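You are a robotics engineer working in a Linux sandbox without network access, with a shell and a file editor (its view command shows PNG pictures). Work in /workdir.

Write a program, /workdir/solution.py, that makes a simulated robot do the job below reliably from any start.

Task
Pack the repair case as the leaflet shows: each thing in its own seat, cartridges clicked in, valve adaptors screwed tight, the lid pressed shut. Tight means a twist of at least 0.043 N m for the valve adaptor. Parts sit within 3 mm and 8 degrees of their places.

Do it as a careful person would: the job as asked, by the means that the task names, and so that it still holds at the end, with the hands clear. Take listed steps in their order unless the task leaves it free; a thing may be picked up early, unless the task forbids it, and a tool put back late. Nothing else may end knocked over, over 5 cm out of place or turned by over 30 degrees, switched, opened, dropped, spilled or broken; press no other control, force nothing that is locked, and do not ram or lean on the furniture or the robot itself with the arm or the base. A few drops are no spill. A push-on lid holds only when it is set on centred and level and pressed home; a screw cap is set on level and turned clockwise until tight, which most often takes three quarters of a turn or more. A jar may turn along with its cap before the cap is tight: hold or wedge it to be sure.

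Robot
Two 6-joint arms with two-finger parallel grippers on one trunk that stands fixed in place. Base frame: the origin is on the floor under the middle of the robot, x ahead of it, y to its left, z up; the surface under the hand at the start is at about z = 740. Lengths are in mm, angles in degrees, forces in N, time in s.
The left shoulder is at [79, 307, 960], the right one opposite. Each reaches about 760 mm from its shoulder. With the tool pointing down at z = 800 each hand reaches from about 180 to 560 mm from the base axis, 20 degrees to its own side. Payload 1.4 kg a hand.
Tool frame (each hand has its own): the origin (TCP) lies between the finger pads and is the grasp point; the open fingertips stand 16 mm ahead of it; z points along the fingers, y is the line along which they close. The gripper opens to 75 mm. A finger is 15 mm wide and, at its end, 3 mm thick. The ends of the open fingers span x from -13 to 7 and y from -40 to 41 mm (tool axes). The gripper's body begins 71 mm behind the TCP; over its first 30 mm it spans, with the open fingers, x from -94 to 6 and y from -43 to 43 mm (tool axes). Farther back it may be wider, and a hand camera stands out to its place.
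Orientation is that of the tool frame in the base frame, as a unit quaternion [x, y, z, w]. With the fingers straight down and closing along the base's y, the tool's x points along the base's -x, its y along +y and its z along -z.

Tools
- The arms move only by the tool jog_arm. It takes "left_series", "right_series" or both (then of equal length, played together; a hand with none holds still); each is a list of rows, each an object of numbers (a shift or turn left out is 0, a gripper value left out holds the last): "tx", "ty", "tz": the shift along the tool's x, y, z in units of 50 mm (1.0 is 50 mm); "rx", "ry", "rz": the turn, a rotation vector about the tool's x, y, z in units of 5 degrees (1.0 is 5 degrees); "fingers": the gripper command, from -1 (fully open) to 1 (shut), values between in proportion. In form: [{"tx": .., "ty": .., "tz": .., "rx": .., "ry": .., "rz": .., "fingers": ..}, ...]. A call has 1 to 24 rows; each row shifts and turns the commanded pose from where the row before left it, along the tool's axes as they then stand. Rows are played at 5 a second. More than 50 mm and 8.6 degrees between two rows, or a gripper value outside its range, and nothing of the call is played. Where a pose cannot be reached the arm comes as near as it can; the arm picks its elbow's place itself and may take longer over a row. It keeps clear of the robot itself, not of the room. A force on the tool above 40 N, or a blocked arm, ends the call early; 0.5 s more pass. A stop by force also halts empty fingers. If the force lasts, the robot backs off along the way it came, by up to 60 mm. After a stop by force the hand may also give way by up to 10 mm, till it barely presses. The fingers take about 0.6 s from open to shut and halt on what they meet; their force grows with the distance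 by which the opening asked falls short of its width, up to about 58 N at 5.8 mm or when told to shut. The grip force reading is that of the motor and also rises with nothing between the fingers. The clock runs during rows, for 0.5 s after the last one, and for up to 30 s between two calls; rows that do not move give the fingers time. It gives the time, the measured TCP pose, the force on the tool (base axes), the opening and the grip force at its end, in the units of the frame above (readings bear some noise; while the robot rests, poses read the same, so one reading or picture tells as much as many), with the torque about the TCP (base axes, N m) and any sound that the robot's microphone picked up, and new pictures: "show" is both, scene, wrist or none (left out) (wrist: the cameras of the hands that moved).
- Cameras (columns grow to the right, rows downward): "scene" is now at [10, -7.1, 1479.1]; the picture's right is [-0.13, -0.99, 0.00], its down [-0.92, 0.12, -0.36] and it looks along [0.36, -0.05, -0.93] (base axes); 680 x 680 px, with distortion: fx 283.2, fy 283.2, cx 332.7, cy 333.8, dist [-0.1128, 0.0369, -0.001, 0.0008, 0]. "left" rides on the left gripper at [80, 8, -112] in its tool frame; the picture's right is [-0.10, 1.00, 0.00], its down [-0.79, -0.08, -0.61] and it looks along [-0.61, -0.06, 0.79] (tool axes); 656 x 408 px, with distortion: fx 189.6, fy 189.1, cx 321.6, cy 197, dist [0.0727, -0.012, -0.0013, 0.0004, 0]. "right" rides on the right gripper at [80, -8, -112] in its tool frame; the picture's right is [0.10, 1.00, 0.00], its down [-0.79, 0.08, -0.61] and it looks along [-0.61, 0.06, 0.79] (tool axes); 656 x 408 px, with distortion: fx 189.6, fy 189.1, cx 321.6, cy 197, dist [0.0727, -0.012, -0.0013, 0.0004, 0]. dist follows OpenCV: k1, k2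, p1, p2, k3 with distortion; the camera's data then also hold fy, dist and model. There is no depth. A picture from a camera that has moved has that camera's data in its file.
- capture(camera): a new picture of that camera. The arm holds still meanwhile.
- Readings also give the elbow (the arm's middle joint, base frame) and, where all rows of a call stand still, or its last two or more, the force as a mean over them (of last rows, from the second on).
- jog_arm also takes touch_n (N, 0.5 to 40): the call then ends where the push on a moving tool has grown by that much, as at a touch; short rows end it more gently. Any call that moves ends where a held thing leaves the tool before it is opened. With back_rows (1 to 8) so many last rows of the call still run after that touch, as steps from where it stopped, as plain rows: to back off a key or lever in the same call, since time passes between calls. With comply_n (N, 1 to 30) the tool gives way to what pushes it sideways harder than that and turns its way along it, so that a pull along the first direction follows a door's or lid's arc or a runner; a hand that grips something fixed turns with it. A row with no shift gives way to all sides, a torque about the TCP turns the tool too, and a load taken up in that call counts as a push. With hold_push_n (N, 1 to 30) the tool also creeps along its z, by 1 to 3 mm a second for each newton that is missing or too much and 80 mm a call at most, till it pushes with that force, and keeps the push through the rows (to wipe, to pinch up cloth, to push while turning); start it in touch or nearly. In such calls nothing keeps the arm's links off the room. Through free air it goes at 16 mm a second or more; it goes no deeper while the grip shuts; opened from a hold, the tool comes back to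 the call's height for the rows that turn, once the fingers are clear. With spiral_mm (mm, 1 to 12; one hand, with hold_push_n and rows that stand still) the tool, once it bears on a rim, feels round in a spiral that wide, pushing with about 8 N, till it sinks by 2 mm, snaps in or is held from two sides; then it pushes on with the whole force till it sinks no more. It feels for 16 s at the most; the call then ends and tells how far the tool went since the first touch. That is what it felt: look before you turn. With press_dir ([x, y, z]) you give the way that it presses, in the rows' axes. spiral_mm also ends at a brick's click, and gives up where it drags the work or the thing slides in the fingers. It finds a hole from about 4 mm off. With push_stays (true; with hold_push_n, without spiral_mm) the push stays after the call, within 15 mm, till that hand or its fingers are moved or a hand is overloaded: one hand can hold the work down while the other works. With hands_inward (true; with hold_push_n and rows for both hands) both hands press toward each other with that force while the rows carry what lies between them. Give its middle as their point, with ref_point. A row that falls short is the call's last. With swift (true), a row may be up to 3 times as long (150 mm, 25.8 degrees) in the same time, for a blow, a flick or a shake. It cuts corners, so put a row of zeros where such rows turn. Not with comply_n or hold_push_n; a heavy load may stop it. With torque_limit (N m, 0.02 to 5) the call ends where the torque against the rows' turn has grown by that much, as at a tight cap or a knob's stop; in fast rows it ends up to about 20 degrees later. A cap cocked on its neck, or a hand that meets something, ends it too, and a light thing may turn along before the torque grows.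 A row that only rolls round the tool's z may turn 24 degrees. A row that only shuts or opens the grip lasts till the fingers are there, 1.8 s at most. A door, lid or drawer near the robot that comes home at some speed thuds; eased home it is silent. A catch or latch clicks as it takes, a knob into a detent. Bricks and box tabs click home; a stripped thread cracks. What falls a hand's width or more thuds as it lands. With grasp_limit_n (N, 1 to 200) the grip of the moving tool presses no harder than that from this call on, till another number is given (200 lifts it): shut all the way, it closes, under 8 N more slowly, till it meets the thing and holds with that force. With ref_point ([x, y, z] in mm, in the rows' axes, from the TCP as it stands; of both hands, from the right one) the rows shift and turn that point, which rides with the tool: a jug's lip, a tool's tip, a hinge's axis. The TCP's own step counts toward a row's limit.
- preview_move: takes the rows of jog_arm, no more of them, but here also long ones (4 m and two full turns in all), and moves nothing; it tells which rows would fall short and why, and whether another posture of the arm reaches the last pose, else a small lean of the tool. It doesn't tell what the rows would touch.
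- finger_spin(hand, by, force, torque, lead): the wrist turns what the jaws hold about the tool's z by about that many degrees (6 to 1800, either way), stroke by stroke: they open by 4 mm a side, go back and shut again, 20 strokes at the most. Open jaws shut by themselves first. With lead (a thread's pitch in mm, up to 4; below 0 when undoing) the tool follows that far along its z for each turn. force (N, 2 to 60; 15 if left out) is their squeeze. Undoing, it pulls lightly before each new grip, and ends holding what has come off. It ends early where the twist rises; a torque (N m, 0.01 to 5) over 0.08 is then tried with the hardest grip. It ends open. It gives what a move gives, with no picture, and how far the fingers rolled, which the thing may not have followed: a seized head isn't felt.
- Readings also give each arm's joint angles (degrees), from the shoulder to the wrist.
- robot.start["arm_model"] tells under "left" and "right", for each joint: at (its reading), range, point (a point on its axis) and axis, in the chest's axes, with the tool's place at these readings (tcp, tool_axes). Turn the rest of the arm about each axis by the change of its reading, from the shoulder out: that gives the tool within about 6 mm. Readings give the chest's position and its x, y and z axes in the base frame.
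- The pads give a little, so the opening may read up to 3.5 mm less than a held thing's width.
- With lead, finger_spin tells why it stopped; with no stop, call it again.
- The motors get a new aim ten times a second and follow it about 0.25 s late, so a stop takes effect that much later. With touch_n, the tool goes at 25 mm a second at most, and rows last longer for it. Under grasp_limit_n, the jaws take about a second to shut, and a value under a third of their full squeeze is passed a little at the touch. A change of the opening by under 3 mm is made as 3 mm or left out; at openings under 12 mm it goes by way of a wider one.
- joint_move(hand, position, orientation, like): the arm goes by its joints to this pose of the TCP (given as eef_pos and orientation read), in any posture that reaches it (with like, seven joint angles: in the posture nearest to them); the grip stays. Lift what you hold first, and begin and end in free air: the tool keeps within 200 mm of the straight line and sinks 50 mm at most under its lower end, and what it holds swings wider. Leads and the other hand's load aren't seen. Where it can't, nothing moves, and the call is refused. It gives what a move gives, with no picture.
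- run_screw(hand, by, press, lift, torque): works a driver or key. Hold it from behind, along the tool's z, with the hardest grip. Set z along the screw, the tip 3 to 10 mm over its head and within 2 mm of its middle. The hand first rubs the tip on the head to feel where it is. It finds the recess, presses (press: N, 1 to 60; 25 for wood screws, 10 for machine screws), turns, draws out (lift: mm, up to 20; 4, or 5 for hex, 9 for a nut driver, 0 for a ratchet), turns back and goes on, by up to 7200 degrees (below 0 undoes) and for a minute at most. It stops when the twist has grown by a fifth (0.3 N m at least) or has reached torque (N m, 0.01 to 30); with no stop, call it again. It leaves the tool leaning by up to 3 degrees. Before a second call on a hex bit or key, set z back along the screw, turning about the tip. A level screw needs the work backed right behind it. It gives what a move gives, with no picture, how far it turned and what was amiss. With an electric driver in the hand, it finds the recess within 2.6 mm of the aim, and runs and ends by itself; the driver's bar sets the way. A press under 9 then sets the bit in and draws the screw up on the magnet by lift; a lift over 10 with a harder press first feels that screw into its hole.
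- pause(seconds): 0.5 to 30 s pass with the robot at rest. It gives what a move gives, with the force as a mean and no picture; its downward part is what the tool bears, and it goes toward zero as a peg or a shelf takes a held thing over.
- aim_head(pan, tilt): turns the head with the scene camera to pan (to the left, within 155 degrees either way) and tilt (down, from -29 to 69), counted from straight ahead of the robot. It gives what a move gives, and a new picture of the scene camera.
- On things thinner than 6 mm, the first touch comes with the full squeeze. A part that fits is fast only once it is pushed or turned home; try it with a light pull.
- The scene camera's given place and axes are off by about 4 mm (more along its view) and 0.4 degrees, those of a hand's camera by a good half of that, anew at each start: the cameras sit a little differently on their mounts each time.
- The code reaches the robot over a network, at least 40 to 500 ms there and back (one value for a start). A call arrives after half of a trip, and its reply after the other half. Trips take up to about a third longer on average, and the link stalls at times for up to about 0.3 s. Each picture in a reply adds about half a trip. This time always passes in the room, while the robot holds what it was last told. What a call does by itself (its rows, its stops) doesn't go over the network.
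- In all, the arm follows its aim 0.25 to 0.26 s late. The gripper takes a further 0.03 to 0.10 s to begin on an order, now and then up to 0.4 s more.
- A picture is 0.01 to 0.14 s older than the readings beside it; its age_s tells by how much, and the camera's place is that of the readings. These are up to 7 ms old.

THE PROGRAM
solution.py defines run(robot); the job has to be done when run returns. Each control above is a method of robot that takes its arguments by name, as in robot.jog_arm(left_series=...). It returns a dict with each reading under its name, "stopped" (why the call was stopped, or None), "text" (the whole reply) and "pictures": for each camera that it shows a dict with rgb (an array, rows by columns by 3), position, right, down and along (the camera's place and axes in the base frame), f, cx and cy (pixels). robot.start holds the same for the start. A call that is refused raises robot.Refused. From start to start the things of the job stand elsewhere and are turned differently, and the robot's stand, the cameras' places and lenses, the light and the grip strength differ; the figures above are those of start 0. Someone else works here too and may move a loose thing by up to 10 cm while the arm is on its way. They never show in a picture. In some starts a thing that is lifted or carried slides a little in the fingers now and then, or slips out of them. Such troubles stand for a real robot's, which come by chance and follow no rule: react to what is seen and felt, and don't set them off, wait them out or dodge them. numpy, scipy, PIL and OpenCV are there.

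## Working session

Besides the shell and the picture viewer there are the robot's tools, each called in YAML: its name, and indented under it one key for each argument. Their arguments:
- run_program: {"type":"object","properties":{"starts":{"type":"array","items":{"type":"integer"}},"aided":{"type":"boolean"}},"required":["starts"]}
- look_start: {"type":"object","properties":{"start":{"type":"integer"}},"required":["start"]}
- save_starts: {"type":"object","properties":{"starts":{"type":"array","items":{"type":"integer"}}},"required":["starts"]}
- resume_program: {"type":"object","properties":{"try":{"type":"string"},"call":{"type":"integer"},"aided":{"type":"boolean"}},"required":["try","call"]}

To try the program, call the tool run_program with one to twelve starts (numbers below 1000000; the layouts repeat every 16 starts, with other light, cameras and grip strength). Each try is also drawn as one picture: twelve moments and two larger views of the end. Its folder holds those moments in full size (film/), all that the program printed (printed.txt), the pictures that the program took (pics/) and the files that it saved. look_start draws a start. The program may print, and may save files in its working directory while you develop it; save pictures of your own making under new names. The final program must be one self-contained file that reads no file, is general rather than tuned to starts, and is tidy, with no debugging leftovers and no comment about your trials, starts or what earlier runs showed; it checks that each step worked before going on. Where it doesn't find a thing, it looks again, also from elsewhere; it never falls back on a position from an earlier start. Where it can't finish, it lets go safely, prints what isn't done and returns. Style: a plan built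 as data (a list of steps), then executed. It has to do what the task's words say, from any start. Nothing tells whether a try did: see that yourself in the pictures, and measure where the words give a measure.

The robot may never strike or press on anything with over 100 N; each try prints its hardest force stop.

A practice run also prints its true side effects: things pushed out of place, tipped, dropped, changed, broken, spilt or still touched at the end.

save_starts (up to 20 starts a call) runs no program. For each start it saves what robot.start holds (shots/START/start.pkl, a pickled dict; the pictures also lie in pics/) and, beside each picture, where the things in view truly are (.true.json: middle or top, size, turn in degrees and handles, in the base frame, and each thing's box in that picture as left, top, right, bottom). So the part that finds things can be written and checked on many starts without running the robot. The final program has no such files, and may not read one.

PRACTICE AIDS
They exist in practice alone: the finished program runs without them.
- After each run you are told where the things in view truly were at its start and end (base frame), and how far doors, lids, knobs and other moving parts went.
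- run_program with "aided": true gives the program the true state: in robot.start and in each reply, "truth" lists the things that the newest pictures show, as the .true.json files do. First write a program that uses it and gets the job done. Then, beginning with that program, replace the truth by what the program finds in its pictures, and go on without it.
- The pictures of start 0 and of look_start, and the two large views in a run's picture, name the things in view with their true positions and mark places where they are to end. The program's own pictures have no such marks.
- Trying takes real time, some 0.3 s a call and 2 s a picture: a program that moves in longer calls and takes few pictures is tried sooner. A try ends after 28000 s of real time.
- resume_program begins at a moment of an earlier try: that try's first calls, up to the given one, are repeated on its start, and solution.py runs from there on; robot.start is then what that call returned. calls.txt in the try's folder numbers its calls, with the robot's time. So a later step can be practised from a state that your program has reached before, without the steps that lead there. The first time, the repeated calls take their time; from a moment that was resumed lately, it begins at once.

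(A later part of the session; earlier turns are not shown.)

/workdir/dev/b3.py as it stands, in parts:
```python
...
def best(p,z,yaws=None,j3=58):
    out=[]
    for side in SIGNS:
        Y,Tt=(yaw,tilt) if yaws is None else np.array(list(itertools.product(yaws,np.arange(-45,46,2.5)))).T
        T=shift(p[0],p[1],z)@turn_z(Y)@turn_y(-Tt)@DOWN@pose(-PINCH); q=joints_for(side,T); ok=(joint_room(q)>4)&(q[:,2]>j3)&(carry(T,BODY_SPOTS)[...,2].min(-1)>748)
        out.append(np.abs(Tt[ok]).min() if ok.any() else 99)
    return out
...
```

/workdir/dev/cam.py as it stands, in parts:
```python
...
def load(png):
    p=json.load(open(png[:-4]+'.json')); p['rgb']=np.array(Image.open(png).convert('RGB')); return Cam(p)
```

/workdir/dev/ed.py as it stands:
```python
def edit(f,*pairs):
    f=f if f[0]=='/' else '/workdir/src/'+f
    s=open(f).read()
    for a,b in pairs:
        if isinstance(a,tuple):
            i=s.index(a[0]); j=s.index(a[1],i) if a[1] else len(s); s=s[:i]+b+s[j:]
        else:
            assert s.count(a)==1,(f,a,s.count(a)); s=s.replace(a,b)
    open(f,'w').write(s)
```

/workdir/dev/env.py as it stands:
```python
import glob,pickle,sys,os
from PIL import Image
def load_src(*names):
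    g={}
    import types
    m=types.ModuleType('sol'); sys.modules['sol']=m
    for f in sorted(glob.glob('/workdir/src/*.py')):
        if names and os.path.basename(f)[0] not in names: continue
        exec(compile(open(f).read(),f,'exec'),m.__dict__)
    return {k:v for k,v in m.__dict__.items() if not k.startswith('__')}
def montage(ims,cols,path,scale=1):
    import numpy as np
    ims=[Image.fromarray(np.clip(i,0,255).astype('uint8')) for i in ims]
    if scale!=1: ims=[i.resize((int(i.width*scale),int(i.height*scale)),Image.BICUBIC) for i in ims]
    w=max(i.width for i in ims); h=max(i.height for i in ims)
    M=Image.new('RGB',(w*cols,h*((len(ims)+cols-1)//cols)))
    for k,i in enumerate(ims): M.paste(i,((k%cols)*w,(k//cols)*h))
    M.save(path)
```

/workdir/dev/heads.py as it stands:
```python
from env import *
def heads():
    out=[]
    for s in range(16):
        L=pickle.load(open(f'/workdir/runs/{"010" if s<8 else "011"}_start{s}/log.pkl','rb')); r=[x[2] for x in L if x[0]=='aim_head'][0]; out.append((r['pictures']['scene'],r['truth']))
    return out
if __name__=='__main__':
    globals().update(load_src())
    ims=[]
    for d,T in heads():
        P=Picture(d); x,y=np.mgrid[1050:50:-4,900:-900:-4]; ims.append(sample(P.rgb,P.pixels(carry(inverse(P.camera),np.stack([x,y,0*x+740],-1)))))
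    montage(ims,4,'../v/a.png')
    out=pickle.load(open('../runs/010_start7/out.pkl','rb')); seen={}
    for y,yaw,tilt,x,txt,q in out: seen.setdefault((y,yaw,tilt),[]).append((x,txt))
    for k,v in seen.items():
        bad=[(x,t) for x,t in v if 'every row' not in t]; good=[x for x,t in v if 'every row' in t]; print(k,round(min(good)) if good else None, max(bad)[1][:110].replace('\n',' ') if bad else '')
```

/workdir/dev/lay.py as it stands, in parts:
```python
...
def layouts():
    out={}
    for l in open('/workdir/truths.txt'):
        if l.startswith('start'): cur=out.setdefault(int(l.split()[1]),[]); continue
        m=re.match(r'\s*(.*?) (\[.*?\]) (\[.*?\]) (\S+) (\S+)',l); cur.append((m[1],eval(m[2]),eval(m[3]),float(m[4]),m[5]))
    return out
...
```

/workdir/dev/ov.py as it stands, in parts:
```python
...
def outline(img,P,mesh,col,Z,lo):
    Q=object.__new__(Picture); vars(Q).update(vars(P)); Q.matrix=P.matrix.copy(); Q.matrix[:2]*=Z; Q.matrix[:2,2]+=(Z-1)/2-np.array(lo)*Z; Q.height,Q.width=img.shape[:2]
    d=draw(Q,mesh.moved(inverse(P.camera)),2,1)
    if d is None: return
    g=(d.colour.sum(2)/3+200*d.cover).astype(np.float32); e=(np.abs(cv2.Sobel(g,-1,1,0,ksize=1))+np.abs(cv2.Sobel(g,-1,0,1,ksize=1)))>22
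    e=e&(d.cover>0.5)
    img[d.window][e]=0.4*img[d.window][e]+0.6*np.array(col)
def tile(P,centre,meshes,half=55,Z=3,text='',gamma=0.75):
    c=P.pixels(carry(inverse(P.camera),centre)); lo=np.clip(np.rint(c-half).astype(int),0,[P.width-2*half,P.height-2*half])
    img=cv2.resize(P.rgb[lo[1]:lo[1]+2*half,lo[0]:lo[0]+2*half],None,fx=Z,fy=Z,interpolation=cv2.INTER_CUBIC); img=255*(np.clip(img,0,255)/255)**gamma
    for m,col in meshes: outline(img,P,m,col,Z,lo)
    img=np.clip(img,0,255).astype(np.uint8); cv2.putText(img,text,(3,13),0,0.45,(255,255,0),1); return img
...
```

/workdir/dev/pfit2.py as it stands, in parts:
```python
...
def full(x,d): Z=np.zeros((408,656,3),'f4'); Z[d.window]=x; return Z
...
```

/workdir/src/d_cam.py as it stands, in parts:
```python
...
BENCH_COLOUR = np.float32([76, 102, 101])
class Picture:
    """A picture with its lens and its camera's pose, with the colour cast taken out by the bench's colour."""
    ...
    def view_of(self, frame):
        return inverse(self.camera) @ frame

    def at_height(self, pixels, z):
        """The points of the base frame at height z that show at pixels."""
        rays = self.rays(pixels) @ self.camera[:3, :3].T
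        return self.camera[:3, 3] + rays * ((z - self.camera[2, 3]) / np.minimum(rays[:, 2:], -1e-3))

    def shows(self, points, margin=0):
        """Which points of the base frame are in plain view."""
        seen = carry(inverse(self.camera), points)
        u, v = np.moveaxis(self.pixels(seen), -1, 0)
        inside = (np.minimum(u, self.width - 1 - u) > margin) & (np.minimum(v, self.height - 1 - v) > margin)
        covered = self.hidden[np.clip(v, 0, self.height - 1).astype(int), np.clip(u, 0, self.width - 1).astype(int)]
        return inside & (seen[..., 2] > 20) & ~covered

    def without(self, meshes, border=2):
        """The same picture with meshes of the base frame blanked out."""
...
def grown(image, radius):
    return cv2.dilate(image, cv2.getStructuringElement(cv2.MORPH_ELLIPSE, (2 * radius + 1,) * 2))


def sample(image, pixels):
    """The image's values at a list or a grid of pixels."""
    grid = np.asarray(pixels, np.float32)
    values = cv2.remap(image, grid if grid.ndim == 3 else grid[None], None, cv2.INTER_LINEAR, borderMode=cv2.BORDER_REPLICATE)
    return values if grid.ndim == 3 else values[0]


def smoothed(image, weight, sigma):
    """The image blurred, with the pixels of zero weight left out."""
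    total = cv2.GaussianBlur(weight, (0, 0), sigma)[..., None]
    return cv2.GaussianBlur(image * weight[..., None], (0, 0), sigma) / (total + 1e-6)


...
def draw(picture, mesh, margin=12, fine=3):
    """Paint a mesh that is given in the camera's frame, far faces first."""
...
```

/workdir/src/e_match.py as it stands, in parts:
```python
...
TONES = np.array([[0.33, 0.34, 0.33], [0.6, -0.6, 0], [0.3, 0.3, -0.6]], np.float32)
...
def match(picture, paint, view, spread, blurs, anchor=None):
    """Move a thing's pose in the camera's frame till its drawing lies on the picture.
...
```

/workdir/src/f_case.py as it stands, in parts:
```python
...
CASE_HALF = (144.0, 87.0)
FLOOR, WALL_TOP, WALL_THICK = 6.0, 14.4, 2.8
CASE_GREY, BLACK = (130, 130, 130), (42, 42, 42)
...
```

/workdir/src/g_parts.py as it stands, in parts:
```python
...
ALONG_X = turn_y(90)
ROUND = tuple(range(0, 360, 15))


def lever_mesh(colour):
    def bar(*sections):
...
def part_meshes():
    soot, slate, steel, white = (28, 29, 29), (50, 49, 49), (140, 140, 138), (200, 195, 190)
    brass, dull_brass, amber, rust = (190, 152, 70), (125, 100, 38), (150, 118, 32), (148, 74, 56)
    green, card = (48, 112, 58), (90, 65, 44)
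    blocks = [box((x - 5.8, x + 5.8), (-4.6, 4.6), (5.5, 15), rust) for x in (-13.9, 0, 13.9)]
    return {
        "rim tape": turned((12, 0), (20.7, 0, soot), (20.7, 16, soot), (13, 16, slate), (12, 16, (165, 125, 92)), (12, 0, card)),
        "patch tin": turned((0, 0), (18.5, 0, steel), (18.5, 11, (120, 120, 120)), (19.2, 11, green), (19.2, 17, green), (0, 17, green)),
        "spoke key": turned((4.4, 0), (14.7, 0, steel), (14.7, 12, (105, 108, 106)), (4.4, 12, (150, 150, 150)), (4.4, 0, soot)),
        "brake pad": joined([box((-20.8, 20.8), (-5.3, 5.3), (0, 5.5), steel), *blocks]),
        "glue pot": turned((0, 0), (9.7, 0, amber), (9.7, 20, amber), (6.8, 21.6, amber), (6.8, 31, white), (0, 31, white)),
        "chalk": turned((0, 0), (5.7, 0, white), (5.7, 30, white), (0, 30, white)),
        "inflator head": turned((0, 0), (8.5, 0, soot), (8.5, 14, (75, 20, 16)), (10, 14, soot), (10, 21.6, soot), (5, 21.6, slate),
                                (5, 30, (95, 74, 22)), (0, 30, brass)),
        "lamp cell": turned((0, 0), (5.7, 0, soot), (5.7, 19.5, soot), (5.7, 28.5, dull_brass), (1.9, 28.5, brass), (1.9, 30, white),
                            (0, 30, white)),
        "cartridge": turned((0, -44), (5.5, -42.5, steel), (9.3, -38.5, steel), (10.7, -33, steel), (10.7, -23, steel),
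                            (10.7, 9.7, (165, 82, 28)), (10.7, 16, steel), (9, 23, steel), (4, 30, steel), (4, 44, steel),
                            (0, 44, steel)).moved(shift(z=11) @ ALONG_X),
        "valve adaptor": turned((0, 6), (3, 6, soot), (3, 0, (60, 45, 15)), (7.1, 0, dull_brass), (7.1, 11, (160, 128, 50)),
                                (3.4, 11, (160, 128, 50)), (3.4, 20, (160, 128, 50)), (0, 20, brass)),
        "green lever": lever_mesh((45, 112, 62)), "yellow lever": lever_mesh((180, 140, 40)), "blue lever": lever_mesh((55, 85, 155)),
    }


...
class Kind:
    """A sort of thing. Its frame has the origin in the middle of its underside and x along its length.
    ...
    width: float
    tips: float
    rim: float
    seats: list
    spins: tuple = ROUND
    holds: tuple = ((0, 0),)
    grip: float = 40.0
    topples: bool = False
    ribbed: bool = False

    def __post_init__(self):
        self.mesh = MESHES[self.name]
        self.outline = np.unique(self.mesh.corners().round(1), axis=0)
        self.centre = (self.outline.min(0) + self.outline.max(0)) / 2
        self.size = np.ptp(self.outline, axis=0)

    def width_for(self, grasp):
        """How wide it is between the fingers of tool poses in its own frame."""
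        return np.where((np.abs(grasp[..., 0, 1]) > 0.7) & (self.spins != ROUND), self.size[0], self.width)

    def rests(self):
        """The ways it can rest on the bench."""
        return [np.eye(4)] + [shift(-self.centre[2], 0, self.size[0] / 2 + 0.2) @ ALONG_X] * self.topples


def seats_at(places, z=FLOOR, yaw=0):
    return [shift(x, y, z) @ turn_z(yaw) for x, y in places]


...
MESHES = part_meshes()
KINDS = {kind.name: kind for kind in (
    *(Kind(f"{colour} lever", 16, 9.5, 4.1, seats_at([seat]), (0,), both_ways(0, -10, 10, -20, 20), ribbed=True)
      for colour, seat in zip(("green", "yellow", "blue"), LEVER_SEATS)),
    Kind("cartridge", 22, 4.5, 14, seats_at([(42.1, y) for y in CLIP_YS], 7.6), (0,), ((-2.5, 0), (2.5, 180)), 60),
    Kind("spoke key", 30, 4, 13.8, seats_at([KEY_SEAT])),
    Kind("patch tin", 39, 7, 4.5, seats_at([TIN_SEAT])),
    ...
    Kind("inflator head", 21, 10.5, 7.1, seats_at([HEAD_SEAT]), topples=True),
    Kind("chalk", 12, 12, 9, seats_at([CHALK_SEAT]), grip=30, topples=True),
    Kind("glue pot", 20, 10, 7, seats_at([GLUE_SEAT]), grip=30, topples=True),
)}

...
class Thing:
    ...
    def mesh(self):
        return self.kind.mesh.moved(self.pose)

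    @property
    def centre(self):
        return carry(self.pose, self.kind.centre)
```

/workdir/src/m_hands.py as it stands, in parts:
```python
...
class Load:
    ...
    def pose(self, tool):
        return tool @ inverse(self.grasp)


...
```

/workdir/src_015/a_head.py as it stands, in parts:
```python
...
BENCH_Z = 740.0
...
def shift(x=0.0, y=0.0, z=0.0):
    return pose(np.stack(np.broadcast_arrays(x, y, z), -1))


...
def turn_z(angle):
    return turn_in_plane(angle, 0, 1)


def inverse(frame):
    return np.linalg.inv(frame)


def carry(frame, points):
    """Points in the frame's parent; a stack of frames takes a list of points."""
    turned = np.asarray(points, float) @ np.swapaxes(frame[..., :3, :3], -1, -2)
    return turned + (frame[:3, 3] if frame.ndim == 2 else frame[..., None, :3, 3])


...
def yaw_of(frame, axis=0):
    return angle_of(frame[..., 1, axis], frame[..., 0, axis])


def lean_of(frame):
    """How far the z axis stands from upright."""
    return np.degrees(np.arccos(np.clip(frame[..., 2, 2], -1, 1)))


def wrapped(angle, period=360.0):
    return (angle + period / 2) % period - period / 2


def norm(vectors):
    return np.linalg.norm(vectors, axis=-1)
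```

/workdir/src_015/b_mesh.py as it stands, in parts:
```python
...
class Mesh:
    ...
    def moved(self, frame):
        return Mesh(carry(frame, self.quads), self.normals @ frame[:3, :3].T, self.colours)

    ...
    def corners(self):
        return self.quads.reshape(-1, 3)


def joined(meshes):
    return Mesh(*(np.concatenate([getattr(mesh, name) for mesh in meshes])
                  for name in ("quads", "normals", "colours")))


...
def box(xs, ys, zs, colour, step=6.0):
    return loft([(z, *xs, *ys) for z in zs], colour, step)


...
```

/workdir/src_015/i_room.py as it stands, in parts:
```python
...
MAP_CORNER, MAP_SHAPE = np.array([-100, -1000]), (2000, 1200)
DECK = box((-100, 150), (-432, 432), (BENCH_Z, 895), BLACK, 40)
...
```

```bash
cd /workdir/dev && python3 - <<'E'
from env import *
import numpy as np, cv2
globals().update(load_src())
# hand pictures in which the lid of start 0/10/3/12 is large
lid={0:(615,-545),10:(470,-405),3:(470,-480),12:(560,-480)}
ims=[]
for s in (0,10,3,12):
    log=pickle.load(open(f'../runs/017_start{s}/log.pkl','rb')); best=[]
    for i,(n,k,r) in enumerate(log):
        if isinstance(r,dict):
            for t in r.get('truth',[]):
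                if 'lid' in t['name']: best.append((i,t))
    print(s,len(best),best[:1])
    c=np.array([*lid[s],790.]); cand=[]
    for i,(n,k,r) in enumerate(log):
        if isinstance(r,dict) and 'right' in r.get('pictures',{}):
            d=r['pictures']['right']; v=c-np.array(d['position']); 
            if v@np.array(d['along'])>0.6*np.linalg.norm(v): cand.append((np.linalg.norm(v),i))
    cand.sort(); print(cand[:3])
    if cand: ims.append(Picture(log[cand[0][1]][2]['pictures']['right']).rgb*1.3)
    del log
montage(ims,2,'../v/a.png',1.4)
E
```

```text
0 0 []
[(np.float64(336.5587764417978), 636), (np.float64(343.2746713639094), 626), (np.float64(345.4448291695796), 275)]
10 0 []
[(np.float64(372.94299832548137), 0), (np.float64(438.6523224605109), 43), (np.float64(449.55610328411734), 50)]
3 0 []
[(np.float64(522.102614435132), 0), (np.float64(559.1464387796814), 47)]
12 0 []
[(np.float64(351.95234052354306), 219), (np.float64(352.5816926614313), 375), (np.float64(360.51825196513977), 373)]
```

View /workdir/v/a.png

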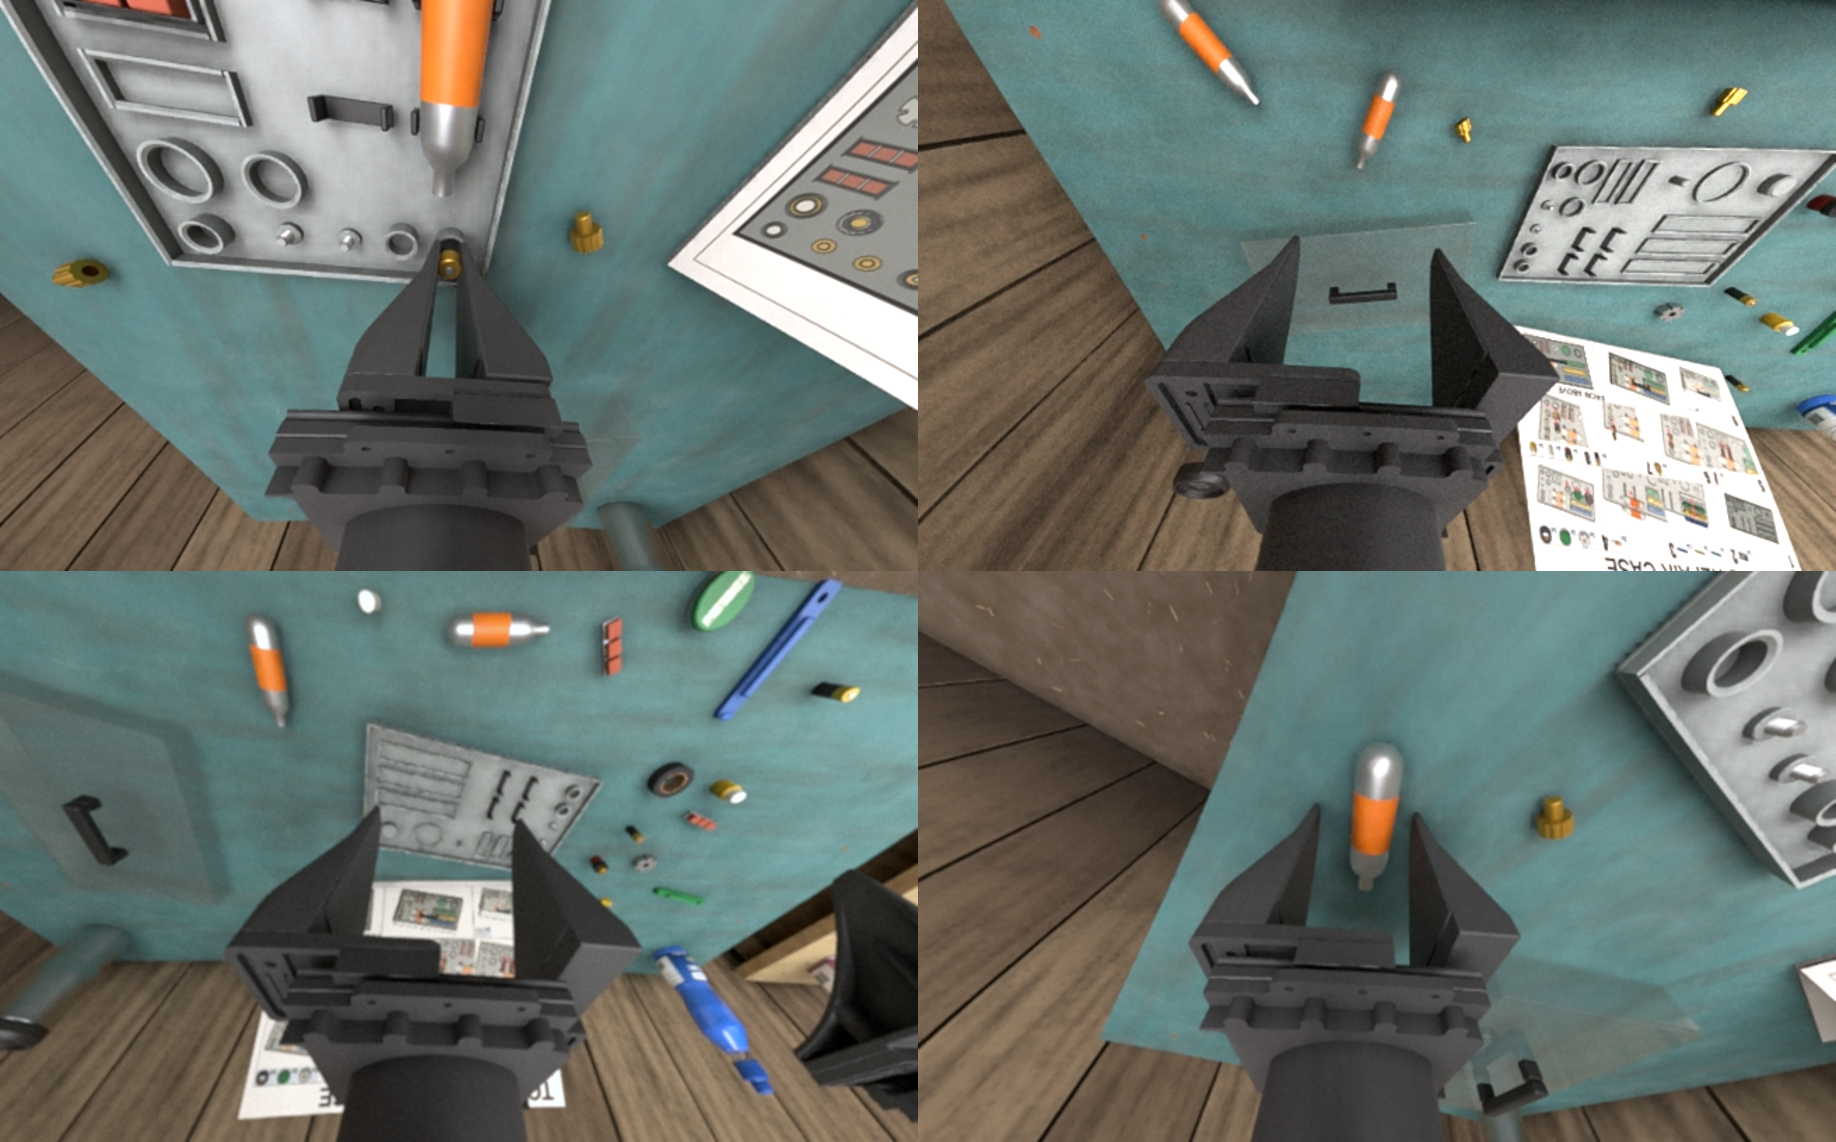

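```bash
cd /workdir
cd dev && python3 - <<'E'
from ed import edit
edit('g_parts.py',
('''        "green lever": lever_mesh''','''        "lid": joined([box((-44, 44), (-7, 7), (54, 62), BLACK),
                       *(box(xs, (-7, 7), (LID_TOP, 54), BLACK) for xs in ((-44, -36), (36, 44)))]),
        "green lever": lever_mesh'''),
('''ROUND = tuple(range(0, 360, 15))
''','''ROUND = tuple(range(0, 360, 15))
LID_TOP = 38.0
LID_SHELL = box((-140.5, 140.5), (-83.5, 83.5), (0, LID_TOP), CASE_GREY, 20)
'''),
('''    ribbed: bool = False

    def __post_init__(self):
        self.mesh = MESHES[self.name]
        self.outline = np.unique(self.mesh.corners().round(1), axis=0)
        self.centre = (self.outline.min(0) + self.outline.max(0)) / 2
        self.size = np.ptp(self.outline, axis=0)
''','''    ribbed: bool = False
    clear: tuple = ()

    def __post_init__(self):
        self.mesh = MESHES[self.name]
        self.bulk = joined([self.mesh, *self.clear])
        self.outline = np.unique(self.bulk.corners().round(1), axis=0)
        self.centre = (self.mesh.corners().min(0) + self.mesh.corners().max(0)) / 2
        self.size = np.ptp(self.outline, axis=0)
'''),
('''grip=30, topples=True),
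)}''','''grip=30, topples=True),
    Kind("lid", 14, 47, WALL_TOP - FLOOR, seats_at([(0, 0)]), (0, 180), grip=60, clear=(LID_SHELL,)),
)}'''),
('''        return self.kind.mesh.moved(self.pose)
''','''        return self.kind.mesh.moved(self.pose)

    @property
    def bulk(self):
        return self.kind.bulk.moved(self.pose)
'''))
E
cat > ../src/g_search.py <<'E'
# ---------------------------------------------------------------- finding things in a picture

def contrast(rgb):
    """How colours differ from the bench's, with hue counting more than brightness."""
    return (np.sqrt(np.maximum(rgb, 0)) - np.sqrt(BENCH_COLOUR)) @ (TONES * np.float32([[1], [2], [2]])).T


def evened(picture):
    """The contrast of a picture against the bench, with uneven light taken out."""
    rgb = cv2.GaussianBlur(picture.rgb, (0, 0), 0.5)
    hue = norm(contrast(rgb * BENCH_COLOUR.sum() / (rgb.sum(2, keepdims=True) + 1)))
    bare = (hue < 1.4) & (rgb[..., 1] > 45)
    for sigma in (40, 14, 9):
        ground = smoothed(rgb, (bare & ~picture.hidden).astype(np.float32) + 1e-4 * (hue < 1.4), sigma)
        result = contrast(rgb * BENCH_COLOUR / np.maximum(ground, 0.4 * BENCH_COLOUR))
        bare = grown((norm(result) > 1.5).astype(np.uint8), 1) == 0
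    return result


def from_above(picture, image, step, z=BENCH_Z):
    """An image as a map of the bench, and which of the map's places the picture shows."""
    rows, columns = np.mgrid[:MAP_SHAPE[0]:step, :MAP_SHAPE[1]:step]
    places = np.stack([columns + MAP_CORNER[0], rows + MAP_CORNER[1], np.full(rows.shape, z)], -1)
    return sample(image, picture.pixels(carry(inverse(picture.camera), places))), picture.shows(places)


def find_case(picture):
    """The pose of the case: of the grey oblongs with bench round them, the one that its drawing fits best."""
    step, reach = 4, 46
    colours, shown = from_above(picture, picture.rgb, step, BENCH_Z + FLOOR)
    hue = (colours[..., 1:].mean(2) - colours[..., 0]) / (colours.mean(2) + 10)
    grey = np.where(shown, np.clip(1 - np.abs(hue) / 0.13, -1, 1) * np.clip(colours.mean(2) / 90, 0, 1), 0).astype(np.float32)
    grey[shown & (colours.min(2) > 170)] = -0.3
    around = np.stack([*np.mgrid[-reach:reach + 1, -reach:reach + 1][::-1] * step, np.zeros((2 * reach + 1,) * 2)], -1)
    candidates = []
    for yaw in range(0, 180, 4):
        outside = (np.abs(carry(turn_z(-yaw), around)[..., :2]) - CASE_HALF).max(2)
        fit = cv2.filter2D(grey, -1, ((outside < 0) - 2.0 * (outside > 4) * (outside < 24)).astype(np.float32))
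        _, best, _, place = cv2.minMaxLoc(fit)
        candidates.append((best, yaw, MAP_CORNER + np.multiply(place, step)))
    _, yaw, place = max(candidates, key=lambda candidate: candidate[0])
    found = max((match(picture, paint_case, picture.view_of(shift(*place, BENCH_Z) @ turn_z(yaw + flip)),
                       [15, 15, 0.1, 0.05, 0.05, 6], (2.5, 1.6, 1.0, 0.7)) for flip in (0, 180)), key=lambda each: each.score)
    return (picture.camera @ found.view if found.score > 0.4 else None), found.score


@dataclass
class Find:
    """A guess at what a patch of a picture shows: how much of its contrast that explains, and how alike the two are."""
    kind: Kind
    pose: np.ndarray
    gain: float = 0.0
    likeness: float = 0.0


class Search:
    """Explains the patches of a picture that differ from the bench by things, the plainest first."""

    def __init__(self, picture):
        self.picture, self.contrast = picture, evened(picture)
        self.open = ~picture.hidden

    def blank(self, mesh, border=1):
        drawing = draw(self.picture, mesh.moved(inverse(self.picture.camera)), fine=1)
        if drawing is not None:
            self.open[drawing.window] &= grown(drawing.cover, border) == 0

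    def patches(self):
        """The pixels of each patch that is not explained yet."""
        strong = (norm(self.contrast) > 1.7) & self.open
        count, labels, boxes, _ = cv2.connectedComponentsWithStats(grown(strong.astype(np.uint8), 1))
        for label in range(1, count):
            left, top, width, height = boxes[label, :4]
            window = np.s_[top:top + height, left:left + width]
            yield np.argwhere((labels[window] == label) & strong[window])[:, ::-1] + [left, top]

    def fit(self, kind, place, reach):
        """Draw a kind at a pose, and slide the drawing by up to `reach` pixels to where it explains most."""
        picture = self.picture
        drawing = draw(picture, kind.mesh.moved(picture.view_of(place)), 3, 2)
        if drawing is None or drawing.cover.sum() < 4:
            return Find(kind, place)
        want = contrast(cv2.GaussianBlur(drawing.colour + (1 - drawing.cover[..., None]) * BENCH_COLOUR, (0, 0), 0.9))
        rows, columns = (np.arange(span.start - reach, span.stop + reach) for span in drawing.window)
        inside = ((rows >= 0) & (rows < picture.height))[:, None] & (columns >= 0) & (columns < picture.width)
        area = np.ix_(np.clip(rows, 0, picture.height - 1), np.clip(columns, 0, picture.width - 1))
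        visible = (self.open[area] & inside).astype(np.float32)
        real = self.contrast[area] * visible[..., None]
        overlap = cv2.matchTemplate(real, want, cv2.TM_CCORR)
        energy = cv2.matchTemplate(visible, (want ** 2).sum(2), cv2.TM_CCORR) + 0.05 * (want ** 2).sum()
        scale = np.clip(overlap / energy, 0.7, 1.2)
        _, gain, _, (column, row) = cv2.minMaxLoc(scale * (2 * overlap - scale * energy))
        near = real[row:row + want.shape[0], column:column + want.shape[1]][grown(drawing.cover, 2) > 0]
        centre = carry(place, kind.centre)
        pixel = picture.pixels(carry(inverse(picture.camera), centre)) + [column - reach, row - reach]
        return Find(kind, pose(picture.at_height(pixel, centre[2])[0] - centre) @ place, gain,
                    overlap[row, column] / math.sqrt(energy[row, column] * (near ** 2).sum() + 1e-6))

    def best_fit(self, kind, pixels):
        """The way a kind has to lie to explain a patch best."""
        def best(places, reach):
            return max((self.fit(kind, place, reach) for place in places), key=lambda find: find.gain)

        middle, finds = np.median(pixels, 0), []
        for rest in kind.rests():
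            centre, round_ = carry(rest, kind.centre), kind.spins == ROUND and lean_of(rest) < 45
            start = self.picture.at_height(middle, BENCH_Z + centre[2])[0]
            yaws = [0] if round_ else range(0, 360 // (2 if len(kind.spins) == 2 else 1), 15 if kind.size[0] > 60 else 30)
            find = best([pose(start) @ turn_z(yaw) @ pose(-centre) @ rest for yaw in yaws], 2 + int(np.ptp(pixels, axis=0).max() / 2))
            for turns in ([0],) if round_ else ((0, -7, 7, 180), (0, -3, 3, 180)):
                about = pose(carry(find.pose, kind.centre))
                find = best([about @ turn_z(turn) @ inverse(about) @ find.pose for turn in turns], 3)
            finds.append(find)
        return max(finds, key=lambda find: find.gain * (1 if lean_of(find.pose) < 45 else 0.93))

    def things(self, wanted, allowed):
        """Find up to a list of kinds, at the patches whose places on the bench pass a test."""
        wanted, fits, found = list(wanted), {}, []
        while wanted:
            choices = []
            for pixels in self.patches():
                places = self.picture.at_height(pixels, BENCH_Z + 8)
                key, span = pixels.tobytes(), np.ptp(places, axis=0).max()
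                if len(pixels) > 5 and span < 300 and allowed(places):
                    for kind in set(wanted):
                        if (key, kind) not in fits and span > 0.3 * np.ptp(kind.mesh.corners(), axis=0).max():
                            fits[key, kind] = self.best_fit(kind, pixels)
                        choices += [fits[key, kind]] if (key, kind) in fits else []
            find = max((find for find in choices if find.likeness > 0.62), key=lambda find: find.gain * find.likeness ** 2, default=None)
            if find is None:
                break
            found.append(find)
            wanted.remove(find.kind)
            self.blank(find.kind.mesh.moved(find.pose), 2)
        return found


EVERYTHING = [kind for kind in KINDS.values() for _ in kind.seats]


E
cat > s1.py <<'E'
from heads import *
import numpy as np, time, cv2
globals().update(load_src())
NM={'rim tape':'rim tape','patch tin':'patch tin','round spoke key':'spoke key','brake pad':'brake pad','marking chalk':'chalk','glue pot':'glue pot','inflator head':'inflator head','lamp cell':'lamp cell','gas cartridge':'cartridge','valve adaptor':'valve adaptor','tyre lever':'lever'}
ims=[]
for s,(d,T) in enumerate(heads()):
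    t0=time.time(); P=Picture(d).without([DECK],3); case,sc=find_case(P); c=[t for t in T if 'repair' in t['name']][0]
    print(s,'case',(case[:2,3]-c['centre'][:2]).round(0),wrapped(yaw_of(case)-c['yaw']).round(1),round(sc,2),round(time.time()-t0,1))
    S=Search(P); ims.append(np.clip(norm(S.contrast)[100:420,20:660,None]*[60,60,60],0,255)*(1-.5*P.hidden[100:420,20:660,None]*np.array([0,1,1])))
montage(ims[:12],3,'../v/a.png')
E
python3 s1.py
```

```text
0 case [ 3. -1.] -0.1 0.86 0.6
1 case [-6.  0.] 0.6 0.86 0.6
2 case [ 6. 12.] -0.0 0.86 0.6
3 case [-0.  0.] -0.2 0.86 0.6
4 case [ 7. -8.] -0.2 0.87 0.6
5 case [ 0. -7.] -0.2 0.87 0.6
6 case [-5. -2.] -0.2 0.85 0.6
7 case [ 4. -1.] -0.4 0.84 0.7
8 case [-2.  8.] 0.5 0.89 0.6
9 case [3. 1.] 0.4 0.88 0.6
10 case [6. 4.] 0.7 0.88 0.5
11 case [ 2. -1.] 0.4 0.88 0.5
12 case [-0. -3.] -0.3 0.87 0.5
13 case [4. 4.] -0.1 0.82 0.5
14 case [ 0. -5.] -0.4 0.85 0.5
15 case [5. 8.] 0.2 0.88 0.5
```

View /workdir/v/a.png

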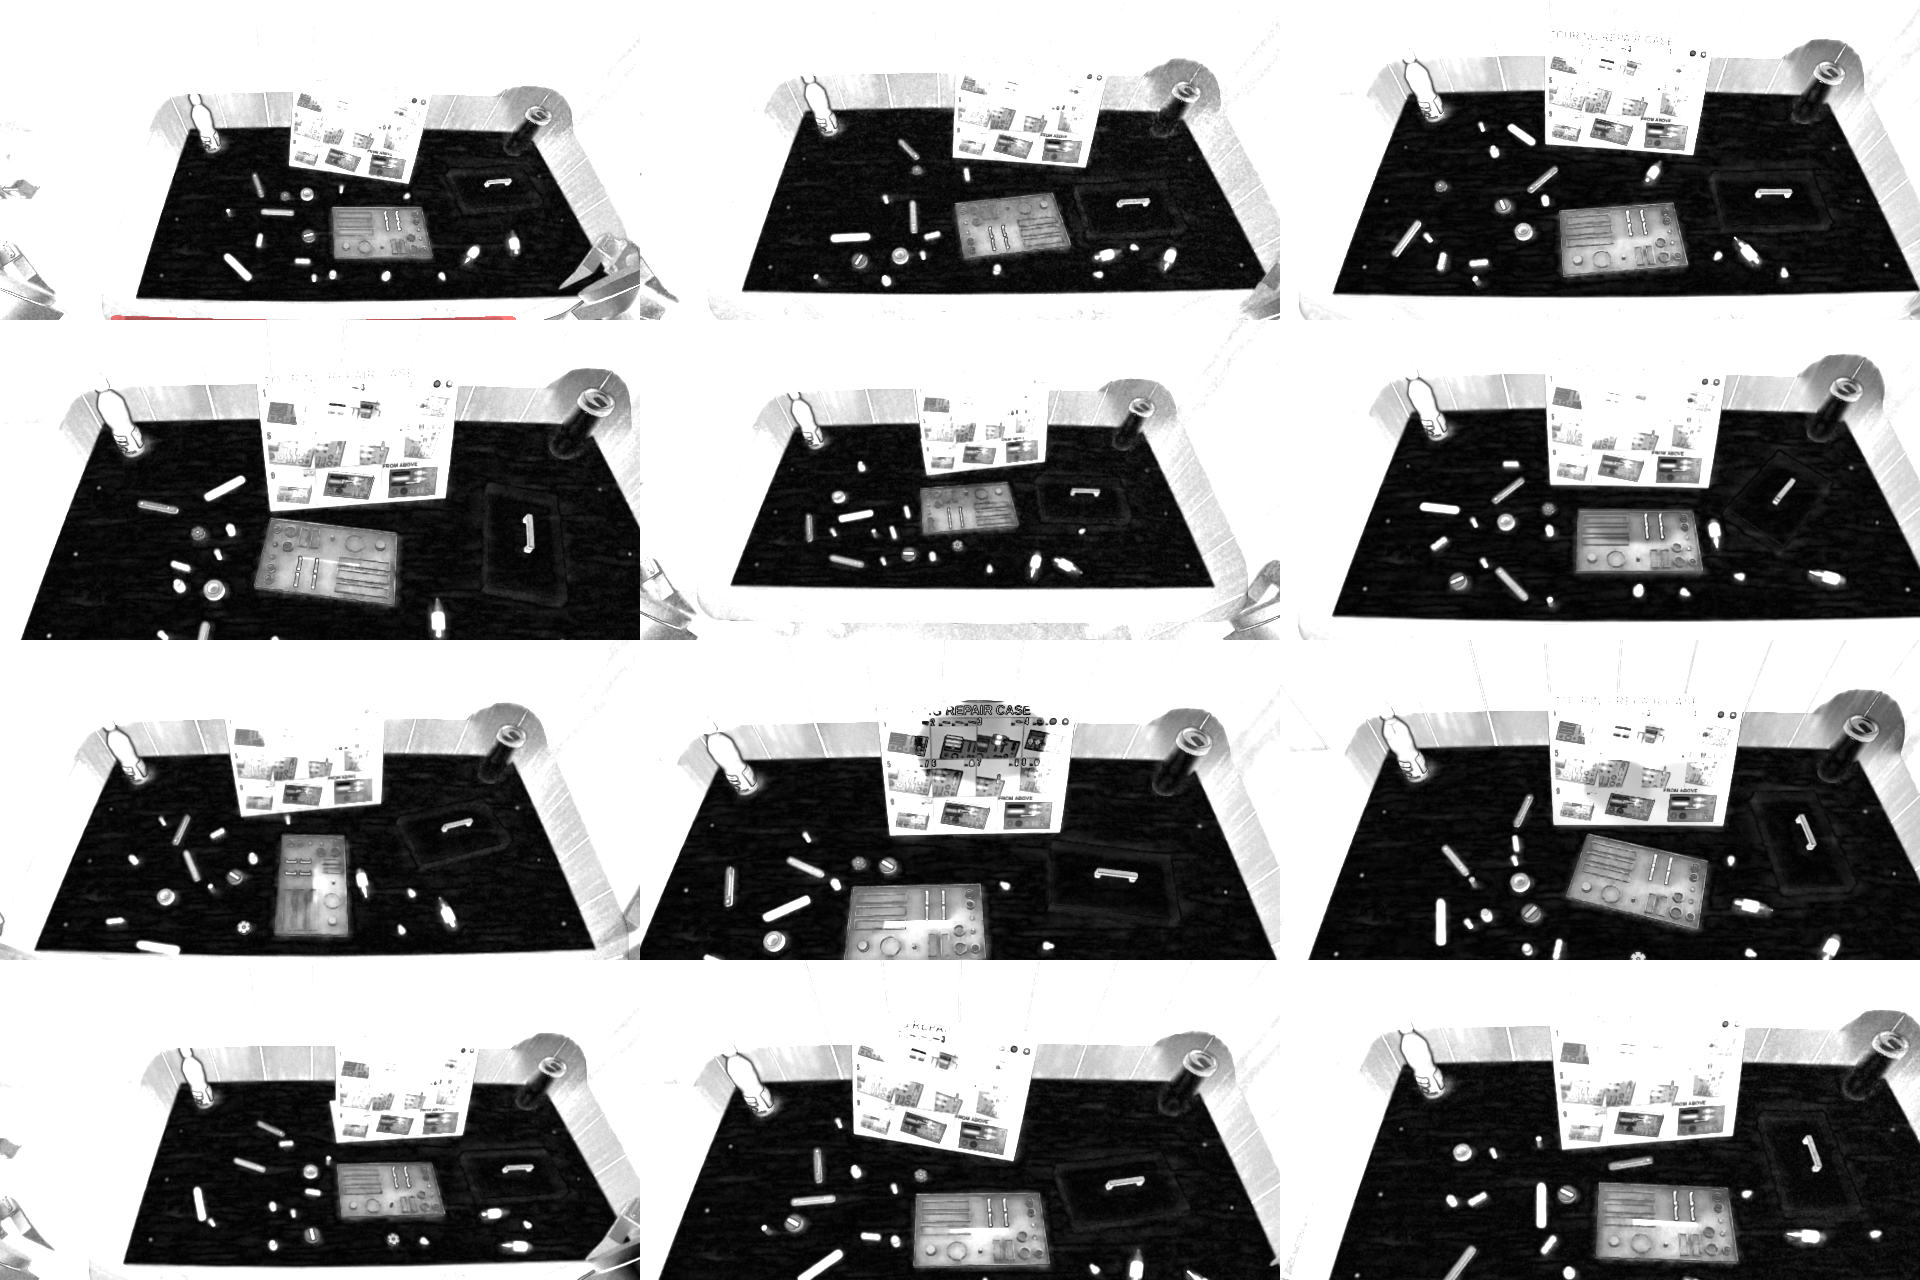

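```bash
cd /workdir/dev && python3 - <<'E'
from ed import edit
edit('g_search.py',("(norm(self.contrast) > 1.7)","(norm(self.contrast) > 1.35)"))
E
cat > s1.py <<'E'
from heads import *
import numpy as np, time, cv2
globals().update(load_src())
NM={'rim tape':'rim tape','patch tin':'patch tin','round spoke key':'spoke key','brake pad':'brake pad','marking chalk':'chalk','glue pot':'glue pot','inflator head':'inflator head','lamp cell':'lamp cell','gas cartridge':'cartridge','valve adaptor':'valve adaptor','tyre lever':'lever'}
from lay import layouts
LAY=layouts(); out={}
for s,(d,T) in enumerate(heads()):
    if len(sys.argv)>1 and str(s) not in sys.argv: continue
    t0=time.time(); P=Picture(d).without([DECK],3); case,sc=find_case(P)
    S=Search(P); S.blank(box((-146,146),(-89,89),(0,WALL_TOP),BLACK,30).moved(case),1)
    bare=((norm(S.contrast)<1.35)&S.open).astype(np.uint8)
    m,shown=from_above(P,bare,4); m=cv2.morphologyEx((m*shown).astype(np.uint8),cv2.MORPH_OPEN,np.ones((3,3)))
    n,lab,st,_=cv2.connectedComponentsWithStats(m); big=1+st[1:,4].argmax(); hull=cv2.convexHull(np.argwhere(lab==big)[:,::-1].astype(np.int32))
    def allowed(p):
        q=(p[:,:2]-MAP_CORNER)/4
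        return cv2.pointPolygonTest(hull,tuple(map(float,np.median(q,0))),True)>1
    F=S.things(EVERYTHING,allowed); out[s]=F
    TT=[(NM[n],np.array(p),yaw) for n,p,sz,yaw,tilt in LAY[s] if n in NM]; txt=[]
    for f in F:
        c=carry(f.pose,f.kind.centre); j=min(range(len(TT)),key=lambda j:norm(TT[j][1][:2]-c[:2])); dist=norm(TT[j][1][:2]-c[:2]); nm=f.kind.name
        if nm=='lid' or ('adaptor' in nm and dist>25): txt.append(f"{nm[-4:]}({c[0]:.0f},{c[1]:.0f},{yaw_of(f.pose,2*int(lean_of(f.pose)>45)):.0f}{'' if lean_of(f.pose)>45 or nm=='lid' else ' UP'}) {f.likeness:.2f}"); continue
        ok=TT[j][0] in nm and dist<25; dy=0 if f.kind.spins==ROUND else wrapped(yaw_of(f.pose)-TT[j][2]-90*('pad' in nm),360/len(f.kind.spins))
        if not ok: txt.append(f"WRONG {nm} as {TT[j][0]} d={dist:.0f} {f.likeness:.2f}")
        elif abs(dy)>8 or f.likeness<0.78 or (lean_of(f.pose)>45 and 'adap' not in nm): txt.append(f"{nm} dy={dy:.0f} lean={lean_of(f.pose):.0f} {f.likeness:.2f}")
        if ok: TT.pop(j)
        if not TT: TT=[('none',np.array([0,0,0]),0)]
    print(s,len(F),f'{time.time()-t0:.0f}s',' | '.join(txt),'MISS',[(t[0],t[1][:2]) for t in TT if t[0]!='none'])
pickle.dump({s:[(f.kind.name,f.pose) for f in F] for s,F in out.items()},open('found.pkl','wb'))
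E
python3 s1.py
```

```text
Traceback (most recent call last):
  File "/workdir/dev/s1.py", line 17, in <module>
    F=S.things(EVERYTHING,allowed); out[s]=F
  File "/workdir/src/g_search.py", line 127, in things
    fits[key, kind] = self.best_fit(kind, pixels)
                      ~~~~~~~~~~~~~^^^^^^^^^^^^^^
  File "/workdir/src/g_search.py", line 109, in best_fit
    find = best([pose(start) @ turn_z(yaw) @ pose(-centre) @ rest for yaw in yaws], 2 + int(np.ptp(pixels, axis=0).max() / 2))
  File "/workdir/src/g_search.py", line 102, in best
    return max((self.fit(kind, place, reach) for place in places), key=lambda find: find.gain)
  File "/workdir/src/g_search.py", line 102, in <genexpr>
    return max((self.fit(kind, place, reach) for place in places), key=lambda find: find.gain)
                ~~~~~~~~^^^^^^^^^^^^^^^^^^^^
  File "/workdir/src/g_search.py", line 89, in fit
    overlap = cv2.matchTemplate(real, want, cv2.TM_CCORR)
cv2.error: OpenCV(4.12.0) /io/opencv/modules/imgproc/src/templmatch.cpp:1168: error: (-215:Assertion failed) (depth == CV_8U || depth == CV_32F) && type == _templ.type() && _img.dims() <= 2 in function 'matchTemplate'
```

```bash
cd /workdir/dev && python3 - <<'E'
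from ed import edit
edit('g_search.py',("    return (np.sqrt(np.maximum(rgb, 0)) - np.sqrt(BENCH_COLOUR)) @ (TONES * np.float32([[1], [2], [2]])).T","    return (np.sqrt(np.maximum(rgb, 0), dtype=np.float32) - np.sqrt(BENCH_COLOUR)) @ (TONES * np.float32([[1], [2], [2]])).T"))
E
python3 s1.py
```

```text
0 17 10s yellow lever dy=-179 lean=0 0.96 | lid(622,-620,97) 0.92 | ptor(309,-368,-154) 0.89 | ptor(594,-311,0 UP) 0.92 | spoke key dy=0 lean=0 0.74 MISS [('patch tin', array([436.,  14.]))]
1 17 10s blue lever dy=178 lean=0 0.93 | lid(522,-496,94) 0.92 | green lever dy=179 lean=0 0.95 | ptor(331,-366,80) 0.94 | ptor(408,-487,-113) 0.94 | spoke key dy=0 lean=0 0.67 MISS [('patch tin', array([375., 245.]))]
2 17 10s lid(546,-454,93) 0.92 | ptor(348,-449,-10) 0.94 | WRONG lamp cell as spoke key d=232 0.91 | spoke key dy=0 lean=0 0.70 MISS [('patch tin', array([527., 216.]))]
3 18 11s yellow lever dy=178 lean=0 0.96 | lid(475,-473,165) 0.94 | ptor(226,-345,63) 0.94 | ptor(238,-508,40) 0.94 | WRONG chalk as patch tin d=3 0.83 | patch tin dy=0 lean=0 0.70 MISS [('chalk', array([ 235., -152.]))]
4 18 10s cartridge dy=178 lean=0 0.92 | blue lever dy=178 lean=0 0.94 | lid(647,-411,90) 0.94 | ptor(403,-99,0 UP) 0.92 | ptor(531,-389,0 UP) 0.90 | WRONG chalk as patch tin d=14 0.72 MISS [('chalk', array([508., 240.]))]
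5 17 11s lid(611,-487,138) 0.93 | ptor(392,-335,80) 0.93 | WRONG lamp cell as patch tin d=162 0.92 MISS [('patch tin', array([377., 312.]))]
6 16 10s cartridge dy=176 lean=0 0.90 | blue lever dy=-179 lean=0 0.94 | lid(582,-404,108) 0.95 | ptor(294,-215,10) 0.94 | ptor(392,-254,23) 0.93 | WRONG lamp cell as lamp cell d=794 0.65 MISS [('lamp cell', array([629.,  74.])), ('patch tin', array([444., 206.])), ('lever', array([254., 373.]))]
7 18 12s lid(422,-359,82) 0.94 | ptor(275,-199,-94) 0.94 | ptor(421,-116,50) 0.92 | WRONG lamp cell as glue pot d=100 0.68 | WRONG glue pot as lamp cell d=69 0.69 | WRONG chalk as patch tin d=12 0.65 MISS [('glue pot', array([177., 391.])), ('lamp cell', array([178., 480.])), ('chalk', array([175.,   9.]))]
8 18 12s cartridge dy=178 lean=0 0.93 | lid(540,-503,3) 0.93 | ptor(259,-327,-113) 0.95 | ptor(486,-324,0 UP) 0.91 | WRONG patch tin as patch tin d=901 0.65 MISS [('patch tin', array([353., 125.]))]
9 18 10s yellow lever dy=-180 lean=0 0.96 | blue lever dy=-180 lean=0 0.95 | lid(508,-602,94) 0.94 | ptor(304,-294,-120) 0.95 | ptor(349,-599,37) 0.91 | WRONG chalk as patch tin d=4 0.75 MISS [('chalk', array([558., -48.]))]
10 18 12s yellow lever dy=-178 lean=0 0.96 | lid(452,-399,98) 0.94 | ptor(234,-65,-10) 0.95 | ptor(264,-301,37) 0.92 | WRONG chalk as patch tin d=15 0.73 MISS [('chalk', array([345., 415.]))]
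11 17 11s yellow lever dy=-179 lean=0 0.96 | lid(533,-504,0) 0.93 | ptor(348,-620,0 UP) 0.90 | ptor(451,-347,-67) 0.94 MISS [('patch tin', array([447.,  58.]))]
12 17 10s lid(593,-500,112) 0.94 | ptor(393,-297,0 UP) 0.94 | ptor(564,-67,-123) 0.92 | spoke key dy=0 lean=0 0.77 MISS [('patch tin', array([ 614., -119.]))]
13 17 10s yellow lever dy=179 lean=0 0.96 | lid(466,-422,86) 0.93 | green lever dy=-180 lean=0 0.94 | ptor(217,-418,-23) 0.94 | ptor(228,-202,50) 0.92 MISS [('patch tin', array([573., 179.]))]
14 18 10s WRONG glue pot as lever d=94 0.78 | ptor(686,238,-93) 0.81 | ptor(686,238,-93) 0.81 | WRONG brake pad as lever d=93 0.71 | WRONG brake pad as lever d=93 0.71 | lid(626,-502,30) 0.92 | WRONG lamp cell as glue pot d=18 0.72 | WRONG chalk as patch tin d=8 0.70 MISS [('brake pad', array([379., 221.])), ('brake pad', array([539.,  84.])), ('glue pot', array([532., 244.])), ('lamp cell', array([442.,  49.])), ('chalk', array([480., 122.]))]
15 16 10s yellow lever dy=-179 lean=0 0.96 | lid(679,-481,-3) 0.93 | ptor(316,-190,-7) 0.95 | ptor(338,-335,90) 0.93 MISS [('lamp cell', array([621.,  37.])), ('patch tin', array([342., 213.]))]
```

```bash
cd /workdir/dev && python3 - <<'E'
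from heads import *
import numpy as np, cv2
globals().update(load_src())
from lay import layouts
from ov import tile
LAY=layouts(); H=heads(); ims=[]
for nm in ('round spoke key','patch tin','gas cartridge','marking chalk','lamp cell','inflator head'):
    for s,(d,T) in enumerate(H):
        P=Picture(d); t=[t for t in LAY[s] if t[0]==nm][0]; ims.append(tile(P,np.array(t[1]),[],15,4,str(s),1))
montage(ims,16,'../v/a.png')
print([t for t in LAY[14] if 'lever' in t[0]],[t['centre'] for t in H[14][1] if 'lever' in t['name']])
E
```

```text
[('tyre lever', [482.0, 333.0, 746.0], [104.0, 16.0, 13.0], 166.0, '0'), ('tyre lever', [636.0, 312.0, 746.0], [104.0, 16.0, 13.0], -69.0, '0'), ('tyre lever', [692.0, 219.0, 746.0], [104.0, 16.0, 13.0], -90.0, '0')] [[482.0, 333.0, 746.0], [692.0, 219.0, 746.0], [636.0, 312.0, 746.0]]
```

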